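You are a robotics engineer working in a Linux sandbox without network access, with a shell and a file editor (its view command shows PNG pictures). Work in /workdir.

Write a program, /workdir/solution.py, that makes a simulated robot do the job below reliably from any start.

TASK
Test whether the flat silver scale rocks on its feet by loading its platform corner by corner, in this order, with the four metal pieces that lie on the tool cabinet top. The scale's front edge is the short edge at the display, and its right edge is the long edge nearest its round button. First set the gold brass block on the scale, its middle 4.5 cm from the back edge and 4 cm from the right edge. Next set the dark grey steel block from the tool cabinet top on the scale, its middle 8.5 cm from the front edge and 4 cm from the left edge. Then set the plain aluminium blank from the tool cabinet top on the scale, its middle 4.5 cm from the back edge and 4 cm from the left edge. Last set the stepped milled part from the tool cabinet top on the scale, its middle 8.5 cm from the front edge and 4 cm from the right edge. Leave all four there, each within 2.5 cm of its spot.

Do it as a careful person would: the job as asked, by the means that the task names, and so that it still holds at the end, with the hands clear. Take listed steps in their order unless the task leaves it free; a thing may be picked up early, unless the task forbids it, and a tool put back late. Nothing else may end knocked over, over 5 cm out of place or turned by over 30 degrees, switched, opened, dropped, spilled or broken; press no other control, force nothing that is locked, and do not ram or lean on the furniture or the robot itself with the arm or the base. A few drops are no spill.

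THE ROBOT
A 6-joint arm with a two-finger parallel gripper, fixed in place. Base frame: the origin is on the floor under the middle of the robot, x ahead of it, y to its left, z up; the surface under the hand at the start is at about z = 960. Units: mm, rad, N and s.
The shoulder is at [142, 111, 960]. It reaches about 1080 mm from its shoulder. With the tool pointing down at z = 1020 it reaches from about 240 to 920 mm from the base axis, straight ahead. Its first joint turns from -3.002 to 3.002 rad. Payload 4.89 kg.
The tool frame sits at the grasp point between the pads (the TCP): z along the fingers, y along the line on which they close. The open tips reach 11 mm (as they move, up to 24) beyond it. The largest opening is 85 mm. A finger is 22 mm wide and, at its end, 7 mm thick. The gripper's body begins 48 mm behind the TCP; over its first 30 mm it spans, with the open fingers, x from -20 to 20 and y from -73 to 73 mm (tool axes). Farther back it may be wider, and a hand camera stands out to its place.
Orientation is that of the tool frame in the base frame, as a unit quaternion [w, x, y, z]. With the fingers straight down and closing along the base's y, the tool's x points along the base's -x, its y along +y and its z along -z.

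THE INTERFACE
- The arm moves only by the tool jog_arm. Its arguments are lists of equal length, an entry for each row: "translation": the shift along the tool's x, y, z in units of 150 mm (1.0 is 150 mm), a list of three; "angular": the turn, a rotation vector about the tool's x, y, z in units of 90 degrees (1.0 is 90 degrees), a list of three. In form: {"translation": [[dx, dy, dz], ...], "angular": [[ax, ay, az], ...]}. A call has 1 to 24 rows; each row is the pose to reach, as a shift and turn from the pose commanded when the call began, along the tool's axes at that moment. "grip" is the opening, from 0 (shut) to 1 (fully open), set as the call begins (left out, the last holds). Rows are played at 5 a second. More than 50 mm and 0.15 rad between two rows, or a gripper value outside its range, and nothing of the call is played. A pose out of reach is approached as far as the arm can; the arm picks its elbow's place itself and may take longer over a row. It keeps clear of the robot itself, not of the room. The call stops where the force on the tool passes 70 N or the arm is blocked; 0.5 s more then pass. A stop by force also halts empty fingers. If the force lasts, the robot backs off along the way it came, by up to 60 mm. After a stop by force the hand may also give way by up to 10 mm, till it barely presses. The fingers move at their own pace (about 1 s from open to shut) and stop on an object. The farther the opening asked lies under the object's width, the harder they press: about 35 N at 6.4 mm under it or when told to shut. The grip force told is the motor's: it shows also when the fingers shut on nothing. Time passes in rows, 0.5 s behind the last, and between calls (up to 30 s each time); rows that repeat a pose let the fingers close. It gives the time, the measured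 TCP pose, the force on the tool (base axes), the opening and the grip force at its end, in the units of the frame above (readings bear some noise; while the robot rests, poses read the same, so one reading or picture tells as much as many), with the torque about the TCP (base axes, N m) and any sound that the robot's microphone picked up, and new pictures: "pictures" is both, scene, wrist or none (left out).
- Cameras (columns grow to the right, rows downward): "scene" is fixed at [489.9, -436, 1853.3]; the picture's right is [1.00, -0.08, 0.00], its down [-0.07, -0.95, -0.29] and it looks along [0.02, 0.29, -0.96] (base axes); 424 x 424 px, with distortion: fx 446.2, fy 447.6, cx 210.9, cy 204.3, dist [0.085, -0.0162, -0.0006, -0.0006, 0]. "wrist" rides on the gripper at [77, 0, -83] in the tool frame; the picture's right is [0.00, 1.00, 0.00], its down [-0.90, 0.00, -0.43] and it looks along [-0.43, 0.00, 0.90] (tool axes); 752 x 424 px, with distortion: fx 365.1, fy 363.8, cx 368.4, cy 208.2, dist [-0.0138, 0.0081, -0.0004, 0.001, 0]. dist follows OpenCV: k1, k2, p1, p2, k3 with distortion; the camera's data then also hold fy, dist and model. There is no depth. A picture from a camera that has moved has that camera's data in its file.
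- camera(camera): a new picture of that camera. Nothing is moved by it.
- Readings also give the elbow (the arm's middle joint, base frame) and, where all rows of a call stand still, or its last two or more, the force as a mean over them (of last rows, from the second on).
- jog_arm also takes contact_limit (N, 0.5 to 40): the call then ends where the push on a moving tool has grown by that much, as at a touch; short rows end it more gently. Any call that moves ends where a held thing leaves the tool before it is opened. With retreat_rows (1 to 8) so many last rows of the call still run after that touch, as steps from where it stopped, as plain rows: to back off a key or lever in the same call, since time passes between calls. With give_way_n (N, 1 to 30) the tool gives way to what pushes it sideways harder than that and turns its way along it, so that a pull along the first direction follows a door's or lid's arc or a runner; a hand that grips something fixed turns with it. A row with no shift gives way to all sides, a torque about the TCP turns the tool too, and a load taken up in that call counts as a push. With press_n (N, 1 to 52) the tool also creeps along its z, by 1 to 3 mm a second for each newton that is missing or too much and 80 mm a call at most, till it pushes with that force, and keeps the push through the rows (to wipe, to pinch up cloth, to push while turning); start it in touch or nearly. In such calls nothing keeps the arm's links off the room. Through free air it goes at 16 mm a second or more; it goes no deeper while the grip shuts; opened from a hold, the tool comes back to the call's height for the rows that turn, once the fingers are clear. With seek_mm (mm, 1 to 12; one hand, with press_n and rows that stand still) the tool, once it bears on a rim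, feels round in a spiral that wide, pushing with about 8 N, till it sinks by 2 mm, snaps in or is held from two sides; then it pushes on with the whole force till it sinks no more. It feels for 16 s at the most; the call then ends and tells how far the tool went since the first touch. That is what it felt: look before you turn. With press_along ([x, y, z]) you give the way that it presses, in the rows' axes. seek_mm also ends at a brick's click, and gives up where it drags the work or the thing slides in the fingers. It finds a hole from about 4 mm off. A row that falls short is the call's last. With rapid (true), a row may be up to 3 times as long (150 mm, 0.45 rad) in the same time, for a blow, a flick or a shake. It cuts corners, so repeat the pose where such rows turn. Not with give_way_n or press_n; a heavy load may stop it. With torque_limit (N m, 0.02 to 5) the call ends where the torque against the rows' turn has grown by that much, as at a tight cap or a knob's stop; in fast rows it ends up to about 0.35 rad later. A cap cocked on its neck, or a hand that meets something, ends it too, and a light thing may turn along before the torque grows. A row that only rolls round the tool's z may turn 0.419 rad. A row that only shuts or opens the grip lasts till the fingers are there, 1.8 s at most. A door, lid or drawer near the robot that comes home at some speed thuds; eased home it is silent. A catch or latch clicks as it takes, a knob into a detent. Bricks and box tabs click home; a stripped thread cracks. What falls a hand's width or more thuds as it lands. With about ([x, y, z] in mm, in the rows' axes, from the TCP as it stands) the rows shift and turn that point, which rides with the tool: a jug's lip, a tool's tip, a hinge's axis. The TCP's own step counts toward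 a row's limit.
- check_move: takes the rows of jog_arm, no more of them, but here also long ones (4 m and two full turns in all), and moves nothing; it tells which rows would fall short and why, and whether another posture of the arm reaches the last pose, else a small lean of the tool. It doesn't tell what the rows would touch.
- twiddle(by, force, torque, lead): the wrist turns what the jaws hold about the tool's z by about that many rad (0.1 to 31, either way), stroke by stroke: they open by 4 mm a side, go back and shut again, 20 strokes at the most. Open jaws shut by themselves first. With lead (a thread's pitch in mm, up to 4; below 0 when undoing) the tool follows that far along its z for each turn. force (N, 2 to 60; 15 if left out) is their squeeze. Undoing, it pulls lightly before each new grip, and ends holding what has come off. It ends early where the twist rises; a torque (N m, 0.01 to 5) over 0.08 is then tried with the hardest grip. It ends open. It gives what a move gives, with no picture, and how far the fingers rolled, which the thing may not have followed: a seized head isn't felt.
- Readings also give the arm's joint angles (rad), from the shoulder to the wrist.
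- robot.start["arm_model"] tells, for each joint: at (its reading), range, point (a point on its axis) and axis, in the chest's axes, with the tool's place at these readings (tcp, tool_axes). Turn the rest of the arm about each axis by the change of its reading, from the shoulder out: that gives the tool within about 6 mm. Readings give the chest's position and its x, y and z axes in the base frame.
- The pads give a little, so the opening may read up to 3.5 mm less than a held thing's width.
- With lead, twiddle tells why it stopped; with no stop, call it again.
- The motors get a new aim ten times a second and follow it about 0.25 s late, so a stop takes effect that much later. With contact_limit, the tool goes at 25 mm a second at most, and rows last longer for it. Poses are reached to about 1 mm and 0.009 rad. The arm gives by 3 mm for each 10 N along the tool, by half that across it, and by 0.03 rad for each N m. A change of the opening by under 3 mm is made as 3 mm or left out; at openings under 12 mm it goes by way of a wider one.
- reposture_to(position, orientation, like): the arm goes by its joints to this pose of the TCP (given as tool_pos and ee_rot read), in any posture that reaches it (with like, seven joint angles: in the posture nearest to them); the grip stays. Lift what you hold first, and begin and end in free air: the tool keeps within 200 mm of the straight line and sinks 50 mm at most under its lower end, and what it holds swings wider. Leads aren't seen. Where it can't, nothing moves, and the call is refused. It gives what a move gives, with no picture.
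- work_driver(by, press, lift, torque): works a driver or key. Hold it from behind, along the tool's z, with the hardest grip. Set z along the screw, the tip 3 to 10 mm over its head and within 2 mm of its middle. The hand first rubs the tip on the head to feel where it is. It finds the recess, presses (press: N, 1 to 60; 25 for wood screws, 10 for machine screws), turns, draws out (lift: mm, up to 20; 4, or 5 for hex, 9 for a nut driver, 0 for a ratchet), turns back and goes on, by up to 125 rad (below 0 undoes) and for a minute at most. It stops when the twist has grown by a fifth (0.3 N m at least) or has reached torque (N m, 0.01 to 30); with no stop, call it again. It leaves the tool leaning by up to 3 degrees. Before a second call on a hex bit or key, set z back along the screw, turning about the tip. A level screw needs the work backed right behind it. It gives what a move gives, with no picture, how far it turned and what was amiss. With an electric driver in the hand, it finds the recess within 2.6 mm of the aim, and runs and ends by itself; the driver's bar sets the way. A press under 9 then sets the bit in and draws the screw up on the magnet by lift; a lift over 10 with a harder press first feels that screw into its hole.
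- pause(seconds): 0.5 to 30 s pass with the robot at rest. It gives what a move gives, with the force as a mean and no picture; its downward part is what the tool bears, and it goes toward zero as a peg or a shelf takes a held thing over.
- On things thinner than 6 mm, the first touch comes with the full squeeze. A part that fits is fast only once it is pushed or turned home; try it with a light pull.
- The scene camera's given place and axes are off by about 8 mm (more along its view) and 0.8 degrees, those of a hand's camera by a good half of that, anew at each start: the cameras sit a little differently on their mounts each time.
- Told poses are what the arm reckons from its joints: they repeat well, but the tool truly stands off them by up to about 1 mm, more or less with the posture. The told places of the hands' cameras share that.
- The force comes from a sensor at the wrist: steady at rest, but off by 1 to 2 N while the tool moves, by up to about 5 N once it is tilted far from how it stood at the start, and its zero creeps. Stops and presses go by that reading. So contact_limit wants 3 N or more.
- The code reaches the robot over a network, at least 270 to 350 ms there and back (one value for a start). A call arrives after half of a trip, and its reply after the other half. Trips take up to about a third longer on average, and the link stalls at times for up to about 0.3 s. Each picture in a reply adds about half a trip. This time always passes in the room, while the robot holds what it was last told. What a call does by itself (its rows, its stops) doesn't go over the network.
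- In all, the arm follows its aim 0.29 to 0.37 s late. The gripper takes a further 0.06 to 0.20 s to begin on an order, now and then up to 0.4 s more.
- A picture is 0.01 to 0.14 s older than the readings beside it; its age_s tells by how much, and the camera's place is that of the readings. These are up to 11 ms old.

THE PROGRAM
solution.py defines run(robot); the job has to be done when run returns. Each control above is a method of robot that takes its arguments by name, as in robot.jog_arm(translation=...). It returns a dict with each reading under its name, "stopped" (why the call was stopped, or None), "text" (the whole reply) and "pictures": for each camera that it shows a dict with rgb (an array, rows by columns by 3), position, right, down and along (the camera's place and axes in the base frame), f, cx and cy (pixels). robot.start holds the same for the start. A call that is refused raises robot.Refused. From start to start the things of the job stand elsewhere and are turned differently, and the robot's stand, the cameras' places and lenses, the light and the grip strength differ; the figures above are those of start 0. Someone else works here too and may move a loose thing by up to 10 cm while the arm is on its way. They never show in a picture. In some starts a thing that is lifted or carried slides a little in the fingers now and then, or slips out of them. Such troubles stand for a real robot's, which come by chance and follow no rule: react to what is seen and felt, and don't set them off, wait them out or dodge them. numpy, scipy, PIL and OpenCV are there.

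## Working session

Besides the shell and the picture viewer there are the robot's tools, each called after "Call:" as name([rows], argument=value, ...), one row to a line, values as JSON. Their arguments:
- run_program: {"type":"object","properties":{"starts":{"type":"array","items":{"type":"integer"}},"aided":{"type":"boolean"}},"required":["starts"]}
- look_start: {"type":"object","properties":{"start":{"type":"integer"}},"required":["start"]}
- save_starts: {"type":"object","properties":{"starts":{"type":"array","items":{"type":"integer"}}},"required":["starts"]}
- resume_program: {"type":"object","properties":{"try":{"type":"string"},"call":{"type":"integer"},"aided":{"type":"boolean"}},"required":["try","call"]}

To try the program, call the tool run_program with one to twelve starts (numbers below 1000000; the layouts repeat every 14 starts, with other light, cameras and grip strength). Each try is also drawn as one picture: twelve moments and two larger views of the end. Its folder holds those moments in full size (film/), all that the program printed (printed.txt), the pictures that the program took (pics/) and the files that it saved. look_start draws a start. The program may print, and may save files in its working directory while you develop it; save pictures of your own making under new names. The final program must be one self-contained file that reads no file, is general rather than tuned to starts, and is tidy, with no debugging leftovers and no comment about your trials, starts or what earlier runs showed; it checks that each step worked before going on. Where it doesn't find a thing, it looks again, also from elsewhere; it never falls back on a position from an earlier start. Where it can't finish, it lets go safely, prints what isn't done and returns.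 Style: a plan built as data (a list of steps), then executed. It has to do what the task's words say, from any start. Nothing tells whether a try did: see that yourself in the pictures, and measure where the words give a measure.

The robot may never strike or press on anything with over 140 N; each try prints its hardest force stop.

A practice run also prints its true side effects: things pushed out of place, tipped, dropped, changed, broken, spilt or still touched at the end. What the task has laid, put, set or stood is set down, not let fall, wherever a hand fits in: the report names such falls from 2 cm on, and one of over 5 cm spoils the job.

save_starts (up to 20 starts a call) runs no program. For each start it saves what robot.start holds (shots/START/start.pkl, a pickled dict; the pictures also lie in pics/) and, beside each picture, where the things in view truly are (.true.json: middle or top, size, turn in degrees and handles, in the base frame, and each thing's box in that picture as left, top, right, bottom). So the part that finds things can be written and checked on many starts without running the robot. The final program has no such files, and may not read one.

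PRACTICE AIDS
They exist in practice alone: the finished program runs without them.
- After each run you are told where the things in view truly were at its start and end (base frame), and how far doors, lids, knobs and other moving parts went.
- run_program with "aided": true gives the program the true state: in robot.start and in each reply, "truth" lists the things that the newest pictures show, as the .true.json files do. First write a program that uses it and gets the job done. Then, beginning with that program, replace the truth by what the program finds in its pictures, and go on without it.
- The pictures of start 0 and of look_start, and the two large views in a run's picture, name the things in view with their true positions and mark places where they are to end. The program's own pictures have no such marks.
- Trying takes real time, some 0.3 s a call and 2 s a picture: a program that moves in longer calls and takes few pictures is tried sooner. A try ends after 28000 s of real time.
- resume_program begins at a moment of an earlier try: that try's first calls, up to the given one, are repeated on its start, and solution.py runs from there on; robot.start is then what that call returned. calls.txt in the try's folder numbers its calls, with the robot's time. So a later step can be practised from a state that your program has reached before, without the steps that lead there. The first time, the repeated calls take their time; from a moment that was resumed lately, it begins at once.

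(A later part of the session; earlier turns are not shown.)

```bash
cd /workdir/dev; cat p2_vision.py
```

```text
# ---------------------------------------------------------------- pictures

NO_SHIFT = Pose(np.zeros(3), np.eye(3))


def sample(image, pixels):
    flat = pixels.reshape(-1, pixels.shape[-2], 2).astype(np.float32)
    values = cv2.remap(image, flat, None, cv2.INTER_LINEAR, borderMode=cv2.BORDER_REPLICATE)
    return values.reshape(pixels.shape[:-1] + image.shape[2:])


class View:
    """A picture with its camera. The mount is the camera's true place seen from its told one."""

    def __init__(self, picture, mount=None, tool=None, opening=None):
        self.picture, self.tool, self.opening = picture, tool, opening
        axes = np.array([picture[key] for key in ("right", "down", "along")], float).T
        self.told = Pose(np.array(picture["position"], float), axes)
        rgb = cv2.GaussianBlur(picture["rgb"].astype(np.float32), (0, 0), 1.0)
        self.grey = rgb.mean(2)
        self.gold = (rgb[..., 0] - rgb[..., 2]) / (3 * self.grey + 30)
        self.tones = np.dstack([np.sqrt(self.grey + 4), 8 * self.gold])
        down, right = np.gradient(self.tones, axis=(0, 1))
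        self.slopes = np.dstack([right, down])
        self.noise = np.maximum(0.022, 1.5 * np.median(np.abs(down[::2, ::2]), axis=(0, 1)))
        self.set_mount(mount)

    def set_mount(self, mount):
        self.mount = mount or NO_SHIFT
        self.clear = np.zeros(self.grey.shape, np.uint8)
        self.clear[3:-3, 3:-3] = 1
        if self.tool:
            self.mask_hand(margin=6 if mount else 30)

    def mask_hand(self, margin):
        hand = np.zeros_like(self.clear)
        tip = tip_reach(self.opening)
        inner = self.opening / 2
        links = [((-19, side * (inner - 1), tip - 70), (19, side * (inner + 32), tip - 46)) for side in (-1, 1)]
        for low, high in finger_boxes(self.opening) + links:
            outline = self.project(self.tool.to_world(box_points(low, high, 100)))
            cv2.fillConvexPoly(hand, cv2.convexHull(outline.astype(np.int32)), 1)
        self.clear[cv2.dilate(hand, np.ones((2 * margin + 1,) * 2, np.uint8)) > 0] = 0

    @property
    def camera(self):
        return self.told @ self.mount

    def project(self, points, mount=None):
        local = (self.told @ (mount or self.mount)).to_local(points)
        depth = np.maximum(local[..., 2], 1.0)
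        x, y = np.clip(local[..., 0] / depth, -1.5, 1.5), np.clip(local[..., 1] / depth, -1.5, 1.5)
        k1, k2, p1, p2, k3 = self.picture.get("dist", np.zeros(5))
        r2 = x * x + y * y
        swell = 1 + r2 * (k1 + r2 * (k2 + r2 * k3))
        u = x * swell + 2 * p1 * x * y + p2 * (r2 + 2 * x * x)
        v = y * swell + p1 * (r2 + 2 * y * y) + 2 * p2 * x * y
        focal = self.picture["f"], self.picture.get("fy", self.picture["f"])
        return np.stack([focal[0] * u + self.picture["cx"], focal[1] * v + self.picture["cy"]], -1)

    def shows(self, pixels):
        limit = np.array(self.clear.shape[::-1]) - 1
        at = np.clip(np.rint(pixels), 0, limit).astype(int)
        return self.clear[at[..., 1], at[..., 0]] > 0

    def hidden(self, points, body, grown):
        """Which points lie behind the body, taken as that much larger all round."""
        eye = body.pose.to_local(self.camera.p)
        ray = body.pose.to_local(points) - eye
        ray[np.abs(ray) < 1e-9] = 1e-9
        behind = np.zeros(points.shape[:-1], bool)
        for middle, half in body.shape.boxes:
            reach = np.add(half, grown)
            a, b = (middle - reach - eye) / ray, (middle + reach - eye) / ray
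            enter, leave = np.minimum(a, b).max(-1), np.maximum(a, b).min(-1)
            behind |= (enter < leave) & (enter > 0) & (enter < 1)
        return behind

    def sees(self, points, body, occluders):
        seen = self.shows(self.project(points))
        if body.shape is not CABINET:
            seen &= ~self.hidden(points, body, -0.6)
        for other in occluders:
            if other.shape is not SCALE:
                seen &= ~self.hidden(points, other, 1.5)
        return seen


# ---------------------------------------------------------------- fitting shapes to pictures

@dataclass(frozen=True, eq=False)
class Outline:
    """Points along a shape's edges. The major ones bound its upper faces and should always show."""
    points: np.ndarray
    tangents: np.ndarray
    edge: np.ndarray
    major: np.ndarray


def upper_side(body):
    """The body's axis that points most nearly up or down, and which of the two."""
    axis = int(np.argmax(np.abs(body.pose.R[2])))
    return axis, int(np.sign(body.pose.R[2, axis]))


@functools.cache
def outline_of(shape, axis, sign):
    edges = []
    if shape is SCALE or shape is CABINET:
        corner = SCALE_CORNER_RADIUS if shape is SCALE else 4.0
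        height = shape.size[2] / 2 - 1 if shape is SCALE else RIM_HEIGHT
        half = np.array([shape.size[0] / 2, shape.size[1] / 2, 0])
        for quarter in range(4):
            out, along = turn_z(quarter * np.pi / 2).T[:2]
            middle, run = half * out + height * UP, (np.abs(half @ along) - corner) * along
            edges.append((middle - run, middle + run, True))
            if shape is CABINET:
                edges.append((half * out - run, half * out + run, False))
    else:
        for middle, half in shape.boxes[:2]:
            for run_axis, a, b in itertools.product(range(3), (-1, 1), (-1, 1)):
                signs = np.roll([0, a, b], run_axis)
                run = np.eye(3)[run_axis] * (half[run_axis] - 2)
                major = signs[axis] == sign
                if major or min(half) > 4:
                    edges.append((middle + signs * half - run, middle + signs * half + run, major))
    step = max(2.5, max(shape.size) / 70)
    columns = []
    for number, (a, b, major) in enumerate(edges):
        count = int(np.linalg.norm(b - a) / step) + 2
        columns.append((np.linspace(a, b, count), [unit(b - a)] * count, [number] * count, [major] * count))
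    return Outline(*(np.concatenate(column) for column in zip(*columns)))


@dataclass(frozen=True, eq=False)
class Matches:
    """For the outline points in view: the picture's edge that lies nearest across each."""
    view: View
    points: np.ndarray
    pixels: np.ndarray
    normals: np.ndarray
    offsets: np.ndarray
    weights: np.ndarray
    edge: np.ndarray
    major: np.ndarray

    def misses(self, pose, mount=None):
        across = ((self.view.project(pose.to_world(self.points), mount) - self.pixels) * self.normals).sum(-1)
        return across - self.offsets

    @property
    def trust(self):
        return self.weights * np.where(self.major, 1.0, 0.35)


def tones_for(shape):
    """Edges are sought in the brightness; for a gold thing, in the yellowness too."""
    return 2 if shape.look == "gold" else 1


def match_edges(view, body, occluders, radius):
    outline = outline_of(body.shape, *upper_side(body))
    world = body.pose.to_world(outline.points)
    seen = np.flatnonzero(view.sees(world, body, occluders))
    if len(seen) < 8:
        return None
    pixels = view.project(world[seen])
    along = unit(view.project(world[seen] + outline.tangents[seen] @ body.pose.R.T) - pixels)
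    normals = np.c_[along[:, 1], -along[:, 0]]
    steps = np.arange(-radius - 1, radius + 1.1, 0.5)
    probes = pixels[:, None] + steps[:, None] * normals[:, None]
    edge = outline.edge[seen]
    neighbours = (edge[:, None] == edge) & (np.abs(seen[:, None] - seen) <= 1)
    slope = np.tensordot(neighbours / neighbours.sum(1, keepdims=True), sample(view.slopes, probes), 1)
    slope = (slope.reshape(*probes.shape, 2) / view.noise)[..., :tones_for(body.shape)]
    across, sideways = np.einsum("nskc,nk->nsc", slope, normals), np.einsum("nskc,nk->nsc", slope, along)
    if body.shape is CABINET or body.shape is SCALE:
        outward = np.sign(((pixels - view.project(body.pose.p)) * normals).sum(-1))
        across = np.maximum(across * outward[:, None, None] * (1 if body.shape is CABINET else -1), 0)
    strength = np.linalg.norm(across, axis=-1)
    contrast = np.maximum(strength - 1.5 * np.linalg.norm(sideways, axis=-1) - 1.2, 0)
    weight = (contrast / (contrast + (6.0 if body.shape is SCALE else 1.0)) * view.shows(probes))[:, 1:-1]
    before, here, after = strength[:, :-2], strength[:, 1:-1], strength[:, 2:]
    weight = weight * (here >= before) * (here > after)
    pick = np.argmax(weight * np.exp(-(steps[1:-1] / (radius + 1)) ** 2), 1)
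    rows = np.arange(len(seen))
    fine = ((before - after) / np.minimum(2 * (before - 2 * here + after), -1e-9))[rows, pick]
    offsets = steps[1:-1][pick] + 0.5 * np.clip(fine, -0.5, 0.5)
    return Matches(view, outline.points[seen], pixels, normals, offsets, weight[rows, pick], edge,
                   outline.major[seen])


def solve(misses, trust, spread, tolerances):
    """The parameters that make the misses small, heeding outliers little; spread is their likely size."""
    x, nudge = np.zeros(len(spread)), 1e-3 * np.asarray(spread)
    for tolerance in tolerances:
        miss = misses(x)
        jacobian = np.stack([(misses(x + d) - miss) / d.sum() for d in np.diag(nudge)], 1)
        weighted = jacobian.T * (trust / (1 + (miss / tolerance) ** 2))
        prior = np.diag(1 / np.square(spread))
        x = x - np.linalg.solve(weighted @ jacobian + prior, weighted @ miss + prior @ x)
    return x


FLAT_SPREAD, FREE_SPREAD = (8.0, 8.0, 0.2), (8.0, 8.0, 0.2, 5.0, 0.15, 0.15)


def nudged(pose, x):
    """The pose shifted by x[:2] and turned by x[2]; raised by x[3] and tilted by x[4:] if given."""
    x = np.r_[x, np.zeros(6 - len(x))]
    return Pose(pose.p + x[[0, 1, 3]], turn(x[[4, 5, 2]]) @ pose.R)


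def fit(views, body, occluders, radii=(7, 4, 2), spread=FLAT_SPREAD):
    """The body moved onto the edges in the pictures."""
    for radius in radii:
        found = [m for m in (match_edges(view, body, occluders, radius) for view in views) if m]
        if not found:
            break
        x = solve(lambda x: np.concatenate([m.misses(nudged(body.pose, x)) for m in found]),
                  np.concatenate([m.trust for m in found]), spread, [max(0.8, radius / 2.5)] * 3)
        body = Body(body.shape, nudged(body.pose, x))
    return body


@dataclass(frozen=True, eq=False)
class Sighting:
    """How well the pictures bear out a body; the first four are shares from 0 to 1."""
    in_view: float
    support: float
    weak_side: float
    minor_support: float
    looks_right: bool
    body: Body

    @property
    def edge_score(self):
        return 0.62 * self.support + 0.28 * self.weak_side + 0.1 * self.minor_support

    @property
    def score(self):
        return self.looks_right * min(1.0, 0.4 + self.in_view) * self.edge_score


UNSEEN = Sighting(0.0, 0.0, 0.0, 0.0, False, None)


def top_face(body, inset=4.0):
    axis, sign = upper_side(body)
    middle, half = (np.array(v) for v in body.shape.boxes[0])
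    reach = np.maximum(half - inset, 0)
    spans = [[sign * half[k]] if k == axis else np.linspace(-reach[k], reach[k], 7) for k in range(3)]
    return body.pose.to_world(middle + np.array(list(itertools.product(*spans))))


def likeness(look, grey, gold):
    """Whether spots of this brightness and yellowness may belong to a thing of that look."""
    if look == "gold":
        return gold > 0.12
    low, high = {"mat": (5, 52), "dark": (15, 112), "light": (55, 255), "polished": (35, 255)}[look]
    return (gold < 0.10) & (grey > low) & (grey <= high)


def judge(views, body, occluders):
    outline = outline_of(body.shape, *upper_side(body))
    hits, edges, majors, alike, in_view = [], [], [], [], 0.0
    slack = 2.2 if body.shape is CABINET else 1.6
    for view in views:
        found = match_edges(view, body, occluders, 2)
        if found is None:
            continue
        hits.append(np.minimum(found.weights / 0.6, 1) * np.exp(-(found.offsets / slack) ** 4))
        edges.append(found.edge)
        majors.append(found.major)
        in_view = max(in_view, found.major.sum() / outline.major.sum())
        if body.shape is not CABINET:
            face = top_face(body)
            pixels = view.project(face[view.sees(face, body, occluders)])
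            if len(pixels):
                alike.append(likeness(body.shape.look, sample(view.grey, pixels), sample(view.gold, pixels)))
    if not hits or not np.concatenate(majors).any():
        return UNSEEN
    hits, edges, majors = np.concatenate(hits), np.concatenate(edges), np.concatenate(majors)
    sides = [hits[edges == e].mean() for e in np.unique(edges[majors]) if (edges == e).sum() >= 5]
    spare = len(sides) // 5
    weak = np.mean(sorted(sides)[spare:2 * spare + 1]) if len(sides) >= 2 else 0.0
    looks_right = body.shape is CABINET or (bool(alike) and np.concatenate(alike).mean() > 0.6)
    minor = hits[~majors].mean() if (~majors).any() else hits.mean()
    return Sighting(in_view, hits[majors].mean(), weak, minor, looks_right, body)


def plan_layers(views, shape, points, knee):
    """At points of a level plane: the edges' direction as a doubled angle, whether they show, and their likeness."""
    total = np.zeros(points.shape[:2] + (4,), np.float32)
    for view in views:
        pixels = view.project(points)
        shown = cv2.erode(view.shows(pixels).astype(np.float32), np.ones((3, 3), np.uint8))
        tones = cv2.GaussianBlur(sample(view.tones, pixels), (0, 0), 0.7) / view.noise
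        gy, gx = np.gradient(tones[..., :tones_for(shape)], axis=(0, 1))
        square = (gx * gx + gy * gy).sum(-1)
        weight = 1 / np.maximum(square + knee * np.sqrt(square), 1e-6)
        alike = likeness(shape.look, sample(view.grey, pixels), sample(view.gold, pixels))
        total += shown[..., None] * np.dstack([weight * (gx * gx - gy * gy).sum(-1), weight * 2 * (gx * gy).sum(-1),
                                               np.ones_like(shown), alike])
    return total / np.maximum(total[..., 2:3], 1)


def find_rectangles(views, shape, size, height, middle, reach, count):
    """Likely places (x, y, yaw) of a level face of that size and height, within reach of the middle."""
    large = max(size) > 100
    cell = min(max(size) / 50, 5.0) if large else 1.6
    half = int((reach + max(size) / 2) / cell) + 2
    offsets = np.arange(-half, half + 1) * cell
    xs, ys = np.meshgrid(middle[0] + offsets, middle[1] + offsets)
    layers = plan_layers(views, shape, np.dstack([xs, ys, np.full_like(xs, height)]), 7.5 if large else 2.5)
    found = []
    for angle in np.linspace(0, np.pi / 2, int(np.pi / 2 * max(size) / cell / 4.0), endpoint=False):
        cos, sin = np.cos(angle), np.sin(angle)
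        spin = np.array([[cos, -sin, half * (1 - cos + sin)], [sin, cos, half * (1 - sin - cos)]])
        straight, slanted, seen, inside = cv2.split(cv2.warpAffine(layers, spin, xs.shape,
                                                                   flags=cv2.INTER_LINEAR | cv2.WARP_INVERSE_MAP))
        aligned = straight * float(np.cos(2 * angle)) + slanted * float(np.sin(2 * angle))
        askew = np.abs(slanted * float(np.cos(2 * angle)) - straight * float(np.sin(2 * angle)))
        edges = [np.maximum(sign * aligned - 0.7 * askew, 0) + 0.3 * (1 - seen) for sign in (1, -1)]
        for quarter, (w, h) in enumerate((size, size[::-1])):
            w, h = w / cell, h / cell
            upright, level = cv2.blur(edges[0], (1, int(h - 2))), cv2.blur(edges[1], (int(w - 2), 1))
            sides = [np.roll(upright, round(s * w / 2), 1) for s in (-1, 1)]
            sides += [np.roll(level, round(s * h / 2), 0) for s in (-1, 1)]
            inner = int(w - 4), int(h - 4)
            cover = cv2.blur(seen, inner)
            score = (sum(sides) / 4 + 0.5 * np.minimum.reduce(sides)
                     + 0.6 * np.minimum(cv2.blur(inside, inner) / (cover + 0.05), 0.85)) * (cover > 0.55)
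            for _ in range(3):
                _, best, _, at = cv2.minMaxLoc(score)
                cv2.circle(score, at, 8, 0, -1)
                xy = middle[:2] + (spin @ [*at, 1] - half) * cell
                if best > 0.6 and np.linalg.norm(xy - middle[:2]) < reach:
                    found.append((best, *xy, angle + quarter * np.pi / 2))
    kept = []
    for _, x, y, yaw in sorted(found, reverse=True):
        if len(kept) < count and all(np.hypot(x - a, y - b) > 4 * cell or abs(wrap(2 * (yaw - c))) > 0.5
                                     for a, b, c in kept):
            kept.append((x, y, yaw))
    return kept


UPRIGHT = (np.eye(3),)
ON_A_SIDE = (turn([0, np.pi / 2, 0]), turn([np.pi / 2, 0, 0]))


def level_guesses(views, shape, floor, rests, middle, reach, count):
    """Bodies of that shape that may rest level on the floor, going by their upper faces."""
    for rest in rests:
        tall = np.abs(rest @ shape.size)[2]
        for box_middle, box_half in shape.boxes[:2]:
            offset, half = rest @ box_middle, np.abs(rest @ box_half)
            height = floor + tall / 2 + offset[2] + half[2]
            if min(half[:2]) < 8:
                continue
            for x, y, yaw in find_rectangles(views, shape, tuple(2 * half[:2]), height, middle, reach, count):
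                for spin in (turn_z(yaw), turn_z(yaw + np.pi))[:len(shape.boxes)]:
                    place = np.array([x, y, floor + tall / 2]) - spin @ (offset * [1, 1, 0])
                    yield Body(shape, Pose(place, spin @ rest))


def leaning_guesses(level, prop):
    """The level body tilted in a few ways, as if one side of it lay on the prop."""
    foot = np.r_[level.pose.p[:2], max(prop.underside, TOP_Z) + 9]
    away = unit(np.array([prop.distance(foot + 12 * d) - prop.distance(foot - 12 * d) for d in np.eye(3)[:2]]))
    half_tall = level.shape.size[2] / 2
    for angle in (0.2, 0.38, 0.58):
        axes = turn(angle * np.array([-away[1], away[0], 0.0])) @ level.pose.R
        yield Body(level.shape, Pose(level.pose.p + half_tall * (UP - axes[:, 2]), axes))


def best_of(sightings):
    return max(sightings, key=lambda sighting: sighting.score, default=UNSEEN)


def sight_cabinet(view):
    """The best sighting of the cabinet's rim round the middle of the picture."""
    eye, along = view.camera.p, view.camera.R[:, 2]
    middle = eye + along * (TOP_Z - eye[2]) / along[2]
    places = find_rectangles([view], CABINET, CABINET.size[:2], TOP_Z + RIM_HEIGHT / 2, middle, 400, 4)
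    bodies = [fit([view], standing(CABINET, (x, y), yaw, TOP_Z), [], (9, 6, 3, 2), (15, 15, 0.1, 12, 0.01, 0.01))
              for x, y, yaw in places]
    return best_of(seen for seen in (judge([view], body, []) for body in bodies) if seen.in_view > 0.7)


def sight_scale(view, cabinet):
    """The best sighting of the scale by a camera whose place isn't known well."""
    places = find_rectangles([view], SCALE, SCALE.size[:2], PLATFORM_Z, cabinet.pose.p, 320, 3)
    bodies = [fit([view], standing(SCALE, (x, y), yaw, TOP_Z), [], (22, 14, 8, 4, 2), FREE_SPREAD)
              for x, y, yaw in places]
    return best_of(seen for seen in (judge([view], body, []) for body in bodies) if seen.in_view > 0.55)


def face_scale_forward(views, scale, occluders):
    """The scale turned so that its button is at the front right, or None if that doesn't show."""
    angles = np.linspace(0, 2 * np.pi, 16, endpoint=False)
    ring = np.c_[np.cos(angles), np.sin(angles), np.zeros(16)]
    options = [Body(SCALE, Pose(scale.pose.p, turn_z(angle) @ scale.pose.R)) for angle in (0, np.pi)]
    darkness = []
    for option in options:
        values = [0.0]
        for view in views:
            points = option.pose.to_world(np.vstack([0.7 * ring, 1.6 * ring]) * BUTTON_RADIUS + [*BUTTON_AT, 10.0])
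            if view.sees(points, option, occluders).all():
                grey = sample(view.grey, view.project(points))
                values.append(1 - np.median(grey[:16]) / np.median(grey[16:]))
        darkness.append(max(values))
    best = int(np.argmax(darkness))
    return options[best] if darkness[best] > 0.22 and darkness[best] > 2 * darkness[1 - best] else None


def calibrate(sighted):
    """The hand camera's mount from (view, body) pairs that show the same things from several sides."""
    shapes = list({body.shape: None for _, body in sighted})
    poses = {body.shape: standing(body.shape, body.pose.p, body.pose.yaw, TOP_Z).pose for _, body in sighted}
    found = []
    for view, body in sighted:
        if abs(wrap(body.pose.yaw - poses[body.shape].yaw)) > np.pi / 2:
            body = Body(body.shape, Pose(body.pose.p, body.pose.R @ turn_z(np.pi)))
        occluders = [other for seen_in, other in sighted if seen_in is view and other.shape is not body.shape]
        found.append((match_edges(view, body, occluders, 3), shapes.index(body.shape)))

    def misses(x):
        mount = Pose(x[:3], turn(x[3:6]))
        moved = [nudged(poses[shape], x[6 + 3 * k:9 + 3 * k]) for k, shape in enumerate(shapes)]
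        return np.concatenate([m.misses(moved[k], mount) for m, k in found])

    trust = np.concatenate([m.trust for m, _ in found])
    x = solve(misses, trust, (2.0,) * 3 + (0.004,) * 3 + (20.0, 20.0, 0.3) * len(shapes), (30, 10, 4, 2, 1, 1, 1))
    return Pose(x[:3], turn(x[3:6])), np.median(np.abs(misses(x))[trust > 0.3])


def follow_edges(views, body, occluders, slack=5.0, spread=FLAT_SPREAD):
    """A sighting of a body that is expected within about slack of its pose."""
    widest = max(slack * view.picture["f"] / np.linalg.norm(view.camera.p - body.pose.p) for view in views)
    radii = [radius for radius in (20, 12) if radius < 1.3 * widest] + [7, 4, 2]
    return judge(views, fit(views, body, occluders, radii, spread), occluders)


# ---------------------------------------------------------------- keeping track of the things

SURE, LIKELY, PLAUSIBLE = 0.72, 0.62, 0.5       # scores of sightings


class Bench:
    """What stands where on the cabinet top, as last seen."""

    def __init__(self):
        self.cabinet = self.scale = None
        self.pieces = {}

    def others(self, shape):
        return [body for body in self.pieces.values() if body.shape is not shape]

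    def floor_under(self, point):
        return PLATFORM_Z if self.scale.distance(np.r_[point[:2], self.scale.pose.p[2]]) < 0 else TOP_Z

    def on_platform(self, body):
        return body.pose.R[2, 2] > 0.99 and abs(body.underside - PLATFORM_Z) < 3

    def possible(self, body):
        """Whether a piece can rest so: inside the rim, in nothing else, and not in the air."""
        points = body.pose.to_world(shape_points(body.shape))
        floors = (self.floor_under(body.pose.p),) if body.level else (TOP_Z, PLATFORM_Z)
        return ((np.abs(self.cabinet.pose.to_local(body.pose.p)[:2]) < MAT_HALF).all()
                and clearance(points, [self.scale, self.cabinet, *self.others(body.shape)]) > -5
                and any(abs(body.underside - floor) < 5 for floor in floors))

    def follow(self, views, body):
        """A sighting of a piece at about that place."""
        return follow_edges(views, body, self.others(body.shape), spread=FLAT_SPREAD if body.level else FREE_SPREAD)

    def best_fit(self, views, guesses, radii, spread):
        sightings = []
        for guess in guesses:
            others = self.others(guess.shape)
            body = fit(views, guess, others, radii, spread)
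            if self.possible(body):
                sightings.append(judge(views, body, others))
        return best_of(seen for seen in sightings if seen.in_view > 0.7)

    def resting_guesses(self, views, shape, rests, middle, reach):
        return [guess for floor in (TOP_Z, PLATFORM_Z)
                for guess in level_guesses(views, shape, floor, rests, middle, reach, 6)
                if self.floor_under(guess.pose.p) == floor]

    def search_upright(self, views, shape, middle, reach):
        """The best sighting of the piece standing on the mat or on the scale."""
        return self.best_fit(views, self.resting_guesses(views, shape, UPRIGHT, middle, reach), (5, 3, 2), FLAT_SPREAD)

    def search_lying(self, views, shape, middle, reach):
        """The best sighting of the piece on a side. Having rolled off the scale, its top faces away from that."""
        guesses = self.resting_guesses(views, shape, ON_A_SIDE, middle, reach)
        if shape is STEPPED:
            tilted = [Body(shape, guess.pose @ Pose(np.zeros(3), turn(0.26 * np.cross(guess.pose.R[2], UP))))
                      .set_on(guess.underside) for guess in guesses]
            return self.best_fit(views, tilted, (12, 7, 4, 2), FREE_SPREAD)
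        for number, guess in enumerate(guesses):
            top, underside = self.scale.distance(guess.pose.to_world([UP, -UP]))
            if top < underside:
                guesses[number] = Body(shape, Pose(guess.pose.p, turn_z(np.pi) @ guess.pose.R))
        return self.best_fit(views, guesses, (5, 3, 2), FLAT_SPREAD)

    def search_leaning(self, views, shape, middle, reach):
        """The best sighting of the piece with one side up on the scale, the rim or another piece."""
        guesses = []
        for view, floor in itertools.product(views[-2:], (TOP_Z, PLATFORM_Z)):
            props = [self.scale, self.cabinet] * (floor == TOP_Z)
            props += [body for body in self.others(shape) if abs(body.underside - floor) < 5]
            for level in level_guesses([view], shape, floor + 8, UPRIGHT, middle, reach, 3) if props else ():
                points = level.pose.to_world(shape_points(shape)) - 8 * UP
                for prop in props:
                    if prop.distance(points).min() < 3 and prop.distance(level.pose.p - 8 * UP) > -8:
                        guesses += [guess.set_on(floor) for guess in leaning_guesses(level, prop)]
        return self.best_fit(views, guesses, (16, 10, 6, 3, 2), FREE_SPREAD)

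    def locate(self, views, shape, middle, reach, last):
        """Searches the pictures for the piece, however it rests. Returns whether they show it."""
        seen = self.search_upright(views, shape, middle, reach)
        if seen.score < SURE:
            seen = best_of([seen, self.search_lying(views, shape, middle, reach),
                            self.search_leaning(views, shape, middle, reach)])
        if seen.score >= LIKELY:
            self.pieces[shape] = seen.body
        elif last:
            unmoved = self.follow(views, last)
            if unmoved.score >= PLAUSIBLE and unmoved.in_view > 0.7:
                self.pieces[shape] = unmoved.body
        return shape in self.pieces

    def confirm(self, views, shape):
        """Brings the piece's place up to date. Returns whether the pictures show it there or near there."""
        seen = self.follow(views, self.pieces[shape])
        if seen.score < SURE and seen.in_view > 0.55:
            elsewhere = self.search_upright(views, shape, self.pieces[shape].pose.p, 130)
            if elsewhere.score >= max(SURE, seen.score + 0.05):
                seen = elsewhere
        shown = seen.score >= PLAUSIBLE and seen.in_view > 0.4
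        if shown:
            self.pieces[shape] = seen.body
        return shown

    def confirm_scale(self, views, occluders):
        """Brings the scale's place up to date. Returns False if the pictures show that it has gone from there."""
        seen = follow_edges(views, self.scale, occluders)
        if seen.score >= SURE and seen.in_view > 0.6:
            self.scale = seen.body
        return seen.in_view < 0.2 or seen.support > 0.6

    def move_scale(self, scale):
        """Notes a new place of the scale; what stood on it has gone along."""
        if self.scale is not None:
            ride = scale.pose @ self.scale.pose.inverse()
            self.pieces = {shape: Body(shape, ride @ body.pose) if self.on_platform(body) else body
                           for shape, body in self.pieces.items()}
        self.scale = scale
```

```bash
cd /workdir/dev; cat p3_plan.py
```

```text
# ---------------------------------------------------------------- planning grasps and routes

HOVER = 95.0            # the hand looks at a piece from this far behind its grasp
CARRY_GAP = 22.0        # a carried piece passes this high over the platform and other things
RELEASE_GAP = 6.0       # each finger backs this far off a piece that has been set down


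@dataclass(frozen=True, eq=False)
class Grasp:
    hold: Pose              # the tool in the piece's frame
    width: float
    opening: float
    set_axes: np.ndarray    # the piece's axes in the scale's frame as it is set down
    cost: float

    @property
    def release(self):
        return min(self.width + 2 * RELEASE_GAP, FULL_OPENING)


def resting_at(shape, scale, spot, grasp):
    """The piece as it touches down on its spot."""
    return Body(shape, scale.pose @ Pose(np.r_[spot, 0.0], grasp.set_axes)).set_on(PLATFORM_Z)


def grasp_options(piece):
    """Ways to pinch the piece, with the cost of their departures from a deep, central, upright hold.

    A piece that lies on a side is turned so far towards flat that it settles flat when it is let go.
    """
    middle, half = (np.array(v) for v in piece.shape.boxes[0])
    upward = piece.pose.R[2]
    tall = int(np.argmax(np.abs(upward)))
    up = np.eye(3)[tall] * np.sign(upward[tall])
    underside, top = -piece.shape.size[tall] / 2, middle @ up + half[tall]
    for across, sign in itertools.product(set(range(3)) - {tall}, (1, -1)):
        width, closing = 2 * half[across], sign * np.eye(3)[across]
        along = np.cross(closing, -up)
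        for lean, shift, tips, gap in itertools.product(np.radians(np.arange(-48, 49, 6)), (0, -9, 9, -17, 17),
                                                        (3.5, 9.5, 17.0, 22.0), (11.0, 7.0, 3.5)):
            tip_middle = underside + tips + 11 * abs(np.sin(lean))
            depth = top - tip_middle
            if depth < 9 or abs(shift) > np.abs(along) @ half - 7:
                continue
            axes = np.c_[along, closing, -up] @ turn([0.0, lean, 0.0])
            touch = min(depth / np.cos(lean), 34.0, 2 * np.abs(along) @ half / max(abs(np.sin(lean)), 0.1)) / 2
            pads = middle - (middle @ up - tip_middle - touch * np.cos(lean)) * up + shift * along
            hold = Pose(pads + (touch - tip_reach(width)) * axes[:, 2], axes)
            opening = min(width + 2 * gap, FULL_OPENING)
            cost = (12 * abs(lean) + 0.6 * abs(shift) + 0.8 * max(0.0, 22 - depth) + 0.2 * max(0.0, width - 50)
                    + 0.03 * tips + 0.25 * (11 - (opening - width) / 2) ** 2 + 60 * (width > 75))
            for set_lean, quarter in itertools.product((-lean,) if tall == 2 else (-0.6, -0.42, 0.42, 0.6, 0.8), range(4)):
                set_axes = hand_axes(quarter * np.pi / 2, set_lean) @ axes.T
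                flatness, crosswise = set_axes[2, 2], abs(set_axes[1, 1]) < 0.5
                if flatness > 0.85:
                    yield Grasp(hold, width, opening, set_axes, cost + 25 * crosswise + 200 * (1 - flatness))


def choose_grasp(kinematics, piece, spot, scale, cabinet, others, hand):
    """The cheapest grasp that is in reach and free of other things at both ends, or None."""
    fixed = [scale, cabinet, *others]
    ranked = []
    for grasp in grasp_options(piece):
        pick = piece.pose @ grasp.hold
        goal = resting_at(piece.shape, scale, spot, grasp)
        place = goal.pose @ grasp.hold
        if min(-pick.R[2, 2], -place.R[2, 2]) < 0.64:
            continue
        start, end = kinematics.heading(pick), kinematics.heading(place)
        cost = (grasp.cost + 2.0 * abs(end - start) + 1.5 * abs(start - kinematics.heading(hand))
                + 1.5 * abs(end - kinematics.bearing(place.p)))
        ranked.append((cost, len(ranked), grasp, pick, goal, place))
    ranked.sort(key=lambda entry: entry[:2])

    best, best_cost = None, np.inf
    outline = shape_points(piece.shape)
    for cost, _, grasp, pick, goal, place in ranked:
        if cost >= best_cost:
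            break
        taking = pick.to_world(hand_points(grasp.opening, grasp.width))
        room = clearance(taking, fixed)
        if room < 1.5 or taking[:, 2].min() < TOP_Z + 2.5 or piece.distance(taking, slice(1, None)).min() < 2.5:
            continue
        leaving = place.to_world(hand_points(grasp.release, grasp.width))
        room = min(room, clearance(leaving, [cabinet, *others]), clearance(goal.pose.to_world(outline), others))
        if room < 1.5 or scale.distance(leaving).min() < 2.5 or goal.distance(leaving, slice(1, None)).min() < 2.5:
            continue
        needed = (pick, pick.backed(HOVER), pick.shifted(55 * UP), place, place.backed(HOVER))
        if min(cabinet.distance(pose.to_world(HAND_BODY)).min() for pose in needed) < 15:
            continue
        cost += 0.6 * max(0.0, 8 - room) ** 2 if piece.pose.p[2] < PLATFORM_Z + 3 else 0.6 * max(0.0, 3 - room) ** 2
        if cost < best_cost and all(kinematics.reaches(pose) for pose in needed):
            best, best_cost = grasp, cost
    return best


def ground_track(start, end, load, scale, cabinet, others):
    """Points for the TCP from start to end that keep the load off other pieces, the rim and the button."""
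    cell = 8.0
    xs, ys = (np.arange(-half, half + cell, cell) for half in MAT_HALF)
    local = np.stack(np.meshgrid(xs, ys, [0.0], indexing="ij"), -1)[:, :, 0]
    nodes = cabinet.pose.to_world(local)
    reach = load @ end.R.T
    hull = cv2.convexHull(reach[:, :2].astype(np.float32))[:, 0]
    rim = np.vstack([np.linspace(a, b, 5, endpoint=False) for a, b in zip(hull, np.roll(hull, 1, 0))])
    swept = nodes[:, :, None] + np.c_[rim, np.zeros(len(rim))]

    def nearness(gap, zone):
        return np.clip(1 - gap / zone, 0, 1) ** 2

    def side_gaps(body):
        return body.distance(swept * [1, 1, 0] + [0, 0, body.underside + 2])

    toll = np.ones(nodes.shape[:2])
    for body in others:
        toll += 30 * nearness(side_gaps(body).min(-1), 22)
    toll += 8 * nearness((MAT_HALF - np.abs(cabinet.pose.to_local(swept)[..., :2])).min((-1, -2)), 20)
    button = scale.pose.to_world([*BUTTON_AT, 0.0])
    toll += 30 * nearness(np.linalg.norm((swept - button)[..., :2], axis=-1).min(-1) - BUTTON_RADIUS, 15)
    farthest = max(np.linalg.norm(start.p[:2]), np.linalg.norm(end.p[:2]), 860.0)
    toll += 5 * np.maximum(np.linalg.norm(nodes[..., :2], axis=-1) - farthest, 0)
    rearmost = max(cabinet.pose.to_local(start.p)[1], cabinet.pose.to_local(end.p)[1], MAT_HALF[1] - 140)
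    toll += 5 * np.maximum(local[..., 1] - rearmost, 0)
    over_scale = side_gaps(scale)
    toll += 1.5 * ((over_scale.min(-1) < 0) & (over_scale.max(-1) > 0))

    index = np.arange(toll.size).reshape(toll.shape)
    links = []
    for dx, dy in ((1, 0), (0, 1), (1, 1), (1, -1), (2, 1), (1, 2), (2, -1), (1, -2)):
        here = index[:len(xs) - dx, max(0, -dy):len(ys) - max(0, dy)].ravel()
        there = here + dx * len(ys) + dy
        links.append((np.hypot(dx, dy) * (toll.flat[here] + toll.flat[there]), here, there))
    weight, here, there = (np.concatenate(column) for column in zip(*links))
    graph = sparse.csr_matrix((weight, (here, there)), shape=(toll.size, toll.size))
    flat = nodes.reshape(-1, 3)[:, :2]
    first, last = (int(np.linalg.norm(flat - pose.p[:2], axis=1).argmin()) for pose in (start, end))
    towards_last = csgraph.dijkstra(graph, directed=False, indices=last, return_predecessors=True)[1]
    chain = [first]
    while chain[-1] != last:
        chain.append(towards_last[chain[-1]])
    track = np.vstack([[start.p[:2]] * 5, flat[chain[1:-1]], [end.p[:2]] * 5])
    return ndimage.gaussian_filter1d(track, 1.2, axis=0, mode="nearest", radius=4)


def carry_route(kinematics, start, end, grasp, shape, scale, cabinet, others):
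    """Tool poses that take a held piece to just over its place, low and round the other pieces."""
    held = grasp.hold.inverse().to_world(shape_points(shape))
    hand = hand_points(grasp.width)
    load = np.vstack([held, *(box_points(*box, 40) for box in finger_boxes(grasp.width)[::2])])
    tracks = (ground_track(start, end, load, scale, cabinet, others), np.array([start.p[:2], end.p[:2]]))
    for track in tracks:
        run = np.r_[0, np.cumsum(np.linalg.norm(np.diff(track, axis=0), axis=1) + 1e-6)]
        swing = np.linalg.norm(turn_vector(start.R.T @ end.R))
        share = eased(max(run[-1] / 22, swing / 0.075, 2))
        poses, heights = [], []
        for s in np.r_[0, share]:
            pose = kinematics.between(start, end, min(1.0, s / 0.8))
            pose = Pose(np.array([*(np.interp(s * run[-1], run, c) for c in track.T), 0.0]), pose.R)
            points = pose.to_world(np.vstack([held, hand]))
            height = PLATFORM_Z + CARRY_GAP - points[:len(held), 2].min()
            for body in others:
                corners = body.corners()[:, 2]
                near = body.distance(points * [1, 1, 0] + [0, 0, corners.min() + 2]) < 6
                if near.any():
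                    height = max(height, corners.max() + CARRY_GAP - points[near, 2].min())
            poses.append(pose)
            heights.append(height)
        heights = ndimage.uniform_filter1d(ndimage.maximum_filter1d(heights, 5, mode="nearest"), 3, mode="nearest")
        route = [pose.shifted(height * UP) for pose, height in zip(poses, heights)]
        if all(kinematics.reaches(pose) and cabinet.distance(pose.to_world(HAND_BODY)).min() > 8
               for pose in route[::2]):
            return route
    return None


def eased(steps):
    """Shares of a way, from just after 0 to 1, in about that many even steps but slow at both ends."""
    count = int(np.ceil(steps)) + 2
    pace = np.minimum(1.0, np.minimum(np.arange(1, count + 1), np.arange(count, 0, -1)) / 3)
    return np.cumsum(pace) / pace.sum()


# ---------------------------------------------------------------- moving

class Arm:
    """The robot's controls in terms of tool poses; keeps the latest reply."""

    MOST_ROWS, ROW_SHIFT, ROW_TURN = 22, 42.0, 0.125

    def __init__(self, robot):
        self.robot, self.reply = robot, robot.start
        self.kinematics = Kinematics(robot.start)
        self.lost_hold = False      # whether a thing has left the fingers since they were last set

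    @property
    def pose(self):
        w, x, y, z = self.reply["ee_rot"]
        return Pose(np.array(self.reply["tool_pos"], float), Rotation.from_quat([x, y, z, w]).as_matrix())

    @property
    def opening(self):
        return self.reply["grip_width"]

    @property
    def support(self):
        """The upward force on the tool."""
        return self.reply["contact_force"][2]

    def follow(self, poses, opening=None, pictures=None, **options):
        """Goes through the poses, a row each. Returns why it stopped early, or None."""
        if opening is not None:
            options["grip"] = float(np.clip(opening / FULL_OPENING, 0, 1))
            self.lost_hold = False
        poses = list(poses)
        while poses:
            rows = self.rows_through(poses[:self.MOST_ROWS])
            rest = poses[self.MOST_ROWS:]
            rows, poses = rows[:self.MOST_ROWS], rows[self.MOST_ROWS:] + rest
            steps = [self.pose.inverse() @ pose for pose in rows]
            if pictures and not poses:
                options["pictures"] = pictures
            self.reply = self.robot.jog_arm(translation=[(s.p / 150).tolist() for s in steps],
                                            angular=[(turn_vector(s.R) / (np.pi / 2)).tolist() for s in steps],
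                                            **options)
            if self.reply["stopped"]:
                self.lost_hold |= "left the tool" in self.reply["stopped"]
                return self.reply["stopped"]
        return None

    def rows_through(self, poses):
        """The poses, with more put in between where a step would be too long for one row."""
        rows, last = [], self.pose
        for pose in poses:
            count = int(np.ceil(max(self.steps(last, pose) / 1.08, 1)))
            rows += [self.kinematics.between(last, pose, (i + 1) / count) for i in range(count)]
            last = pose
        return rows

    def steps(self, a, b, row_shift=ROW_SHIFT):
        swing = abs(self.kinematics.heading(a) - self.kinematics.heading(b))
        swing = max(swing, np.linalg.norm(turn_vector(a.R.T @ b.R)))
        return max(np.linalg.norm(b.p - a.p) / row_shift, swing / self.ROW_TURN)

    def line(self, a, b, row_shift=ROW_SHIFT):
        return [self.kinematics.between(a, b, s) for s in eased(self.steps(a, b, row_shift))]

    def move(self, target, row_shift=ROW_SHIFT, **options):
        return self.follow(self.line(self.pose, target, row_shift), **options)

    def feel(self, target, limit, row_shift, **options):
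        """Creeps towards the target. Returns why it stopped: a touch, for one."""
        start = self.pose
        count = int(np.ceil(max(self.steps(start, target, row_shift), 1)))
        return self.follow([self.kinematics.between(start, target, (i + 1) / count) for i in range(count)],
                           contact_limit=limit, **options)

    def set_fingers(self, opening, rows=3):
        return self.follow([self.pose] * rows, opening=opening)

    def rest(self, seconds=0.5):
        self.reply = self.robot.pause(seconds=seconds)
```

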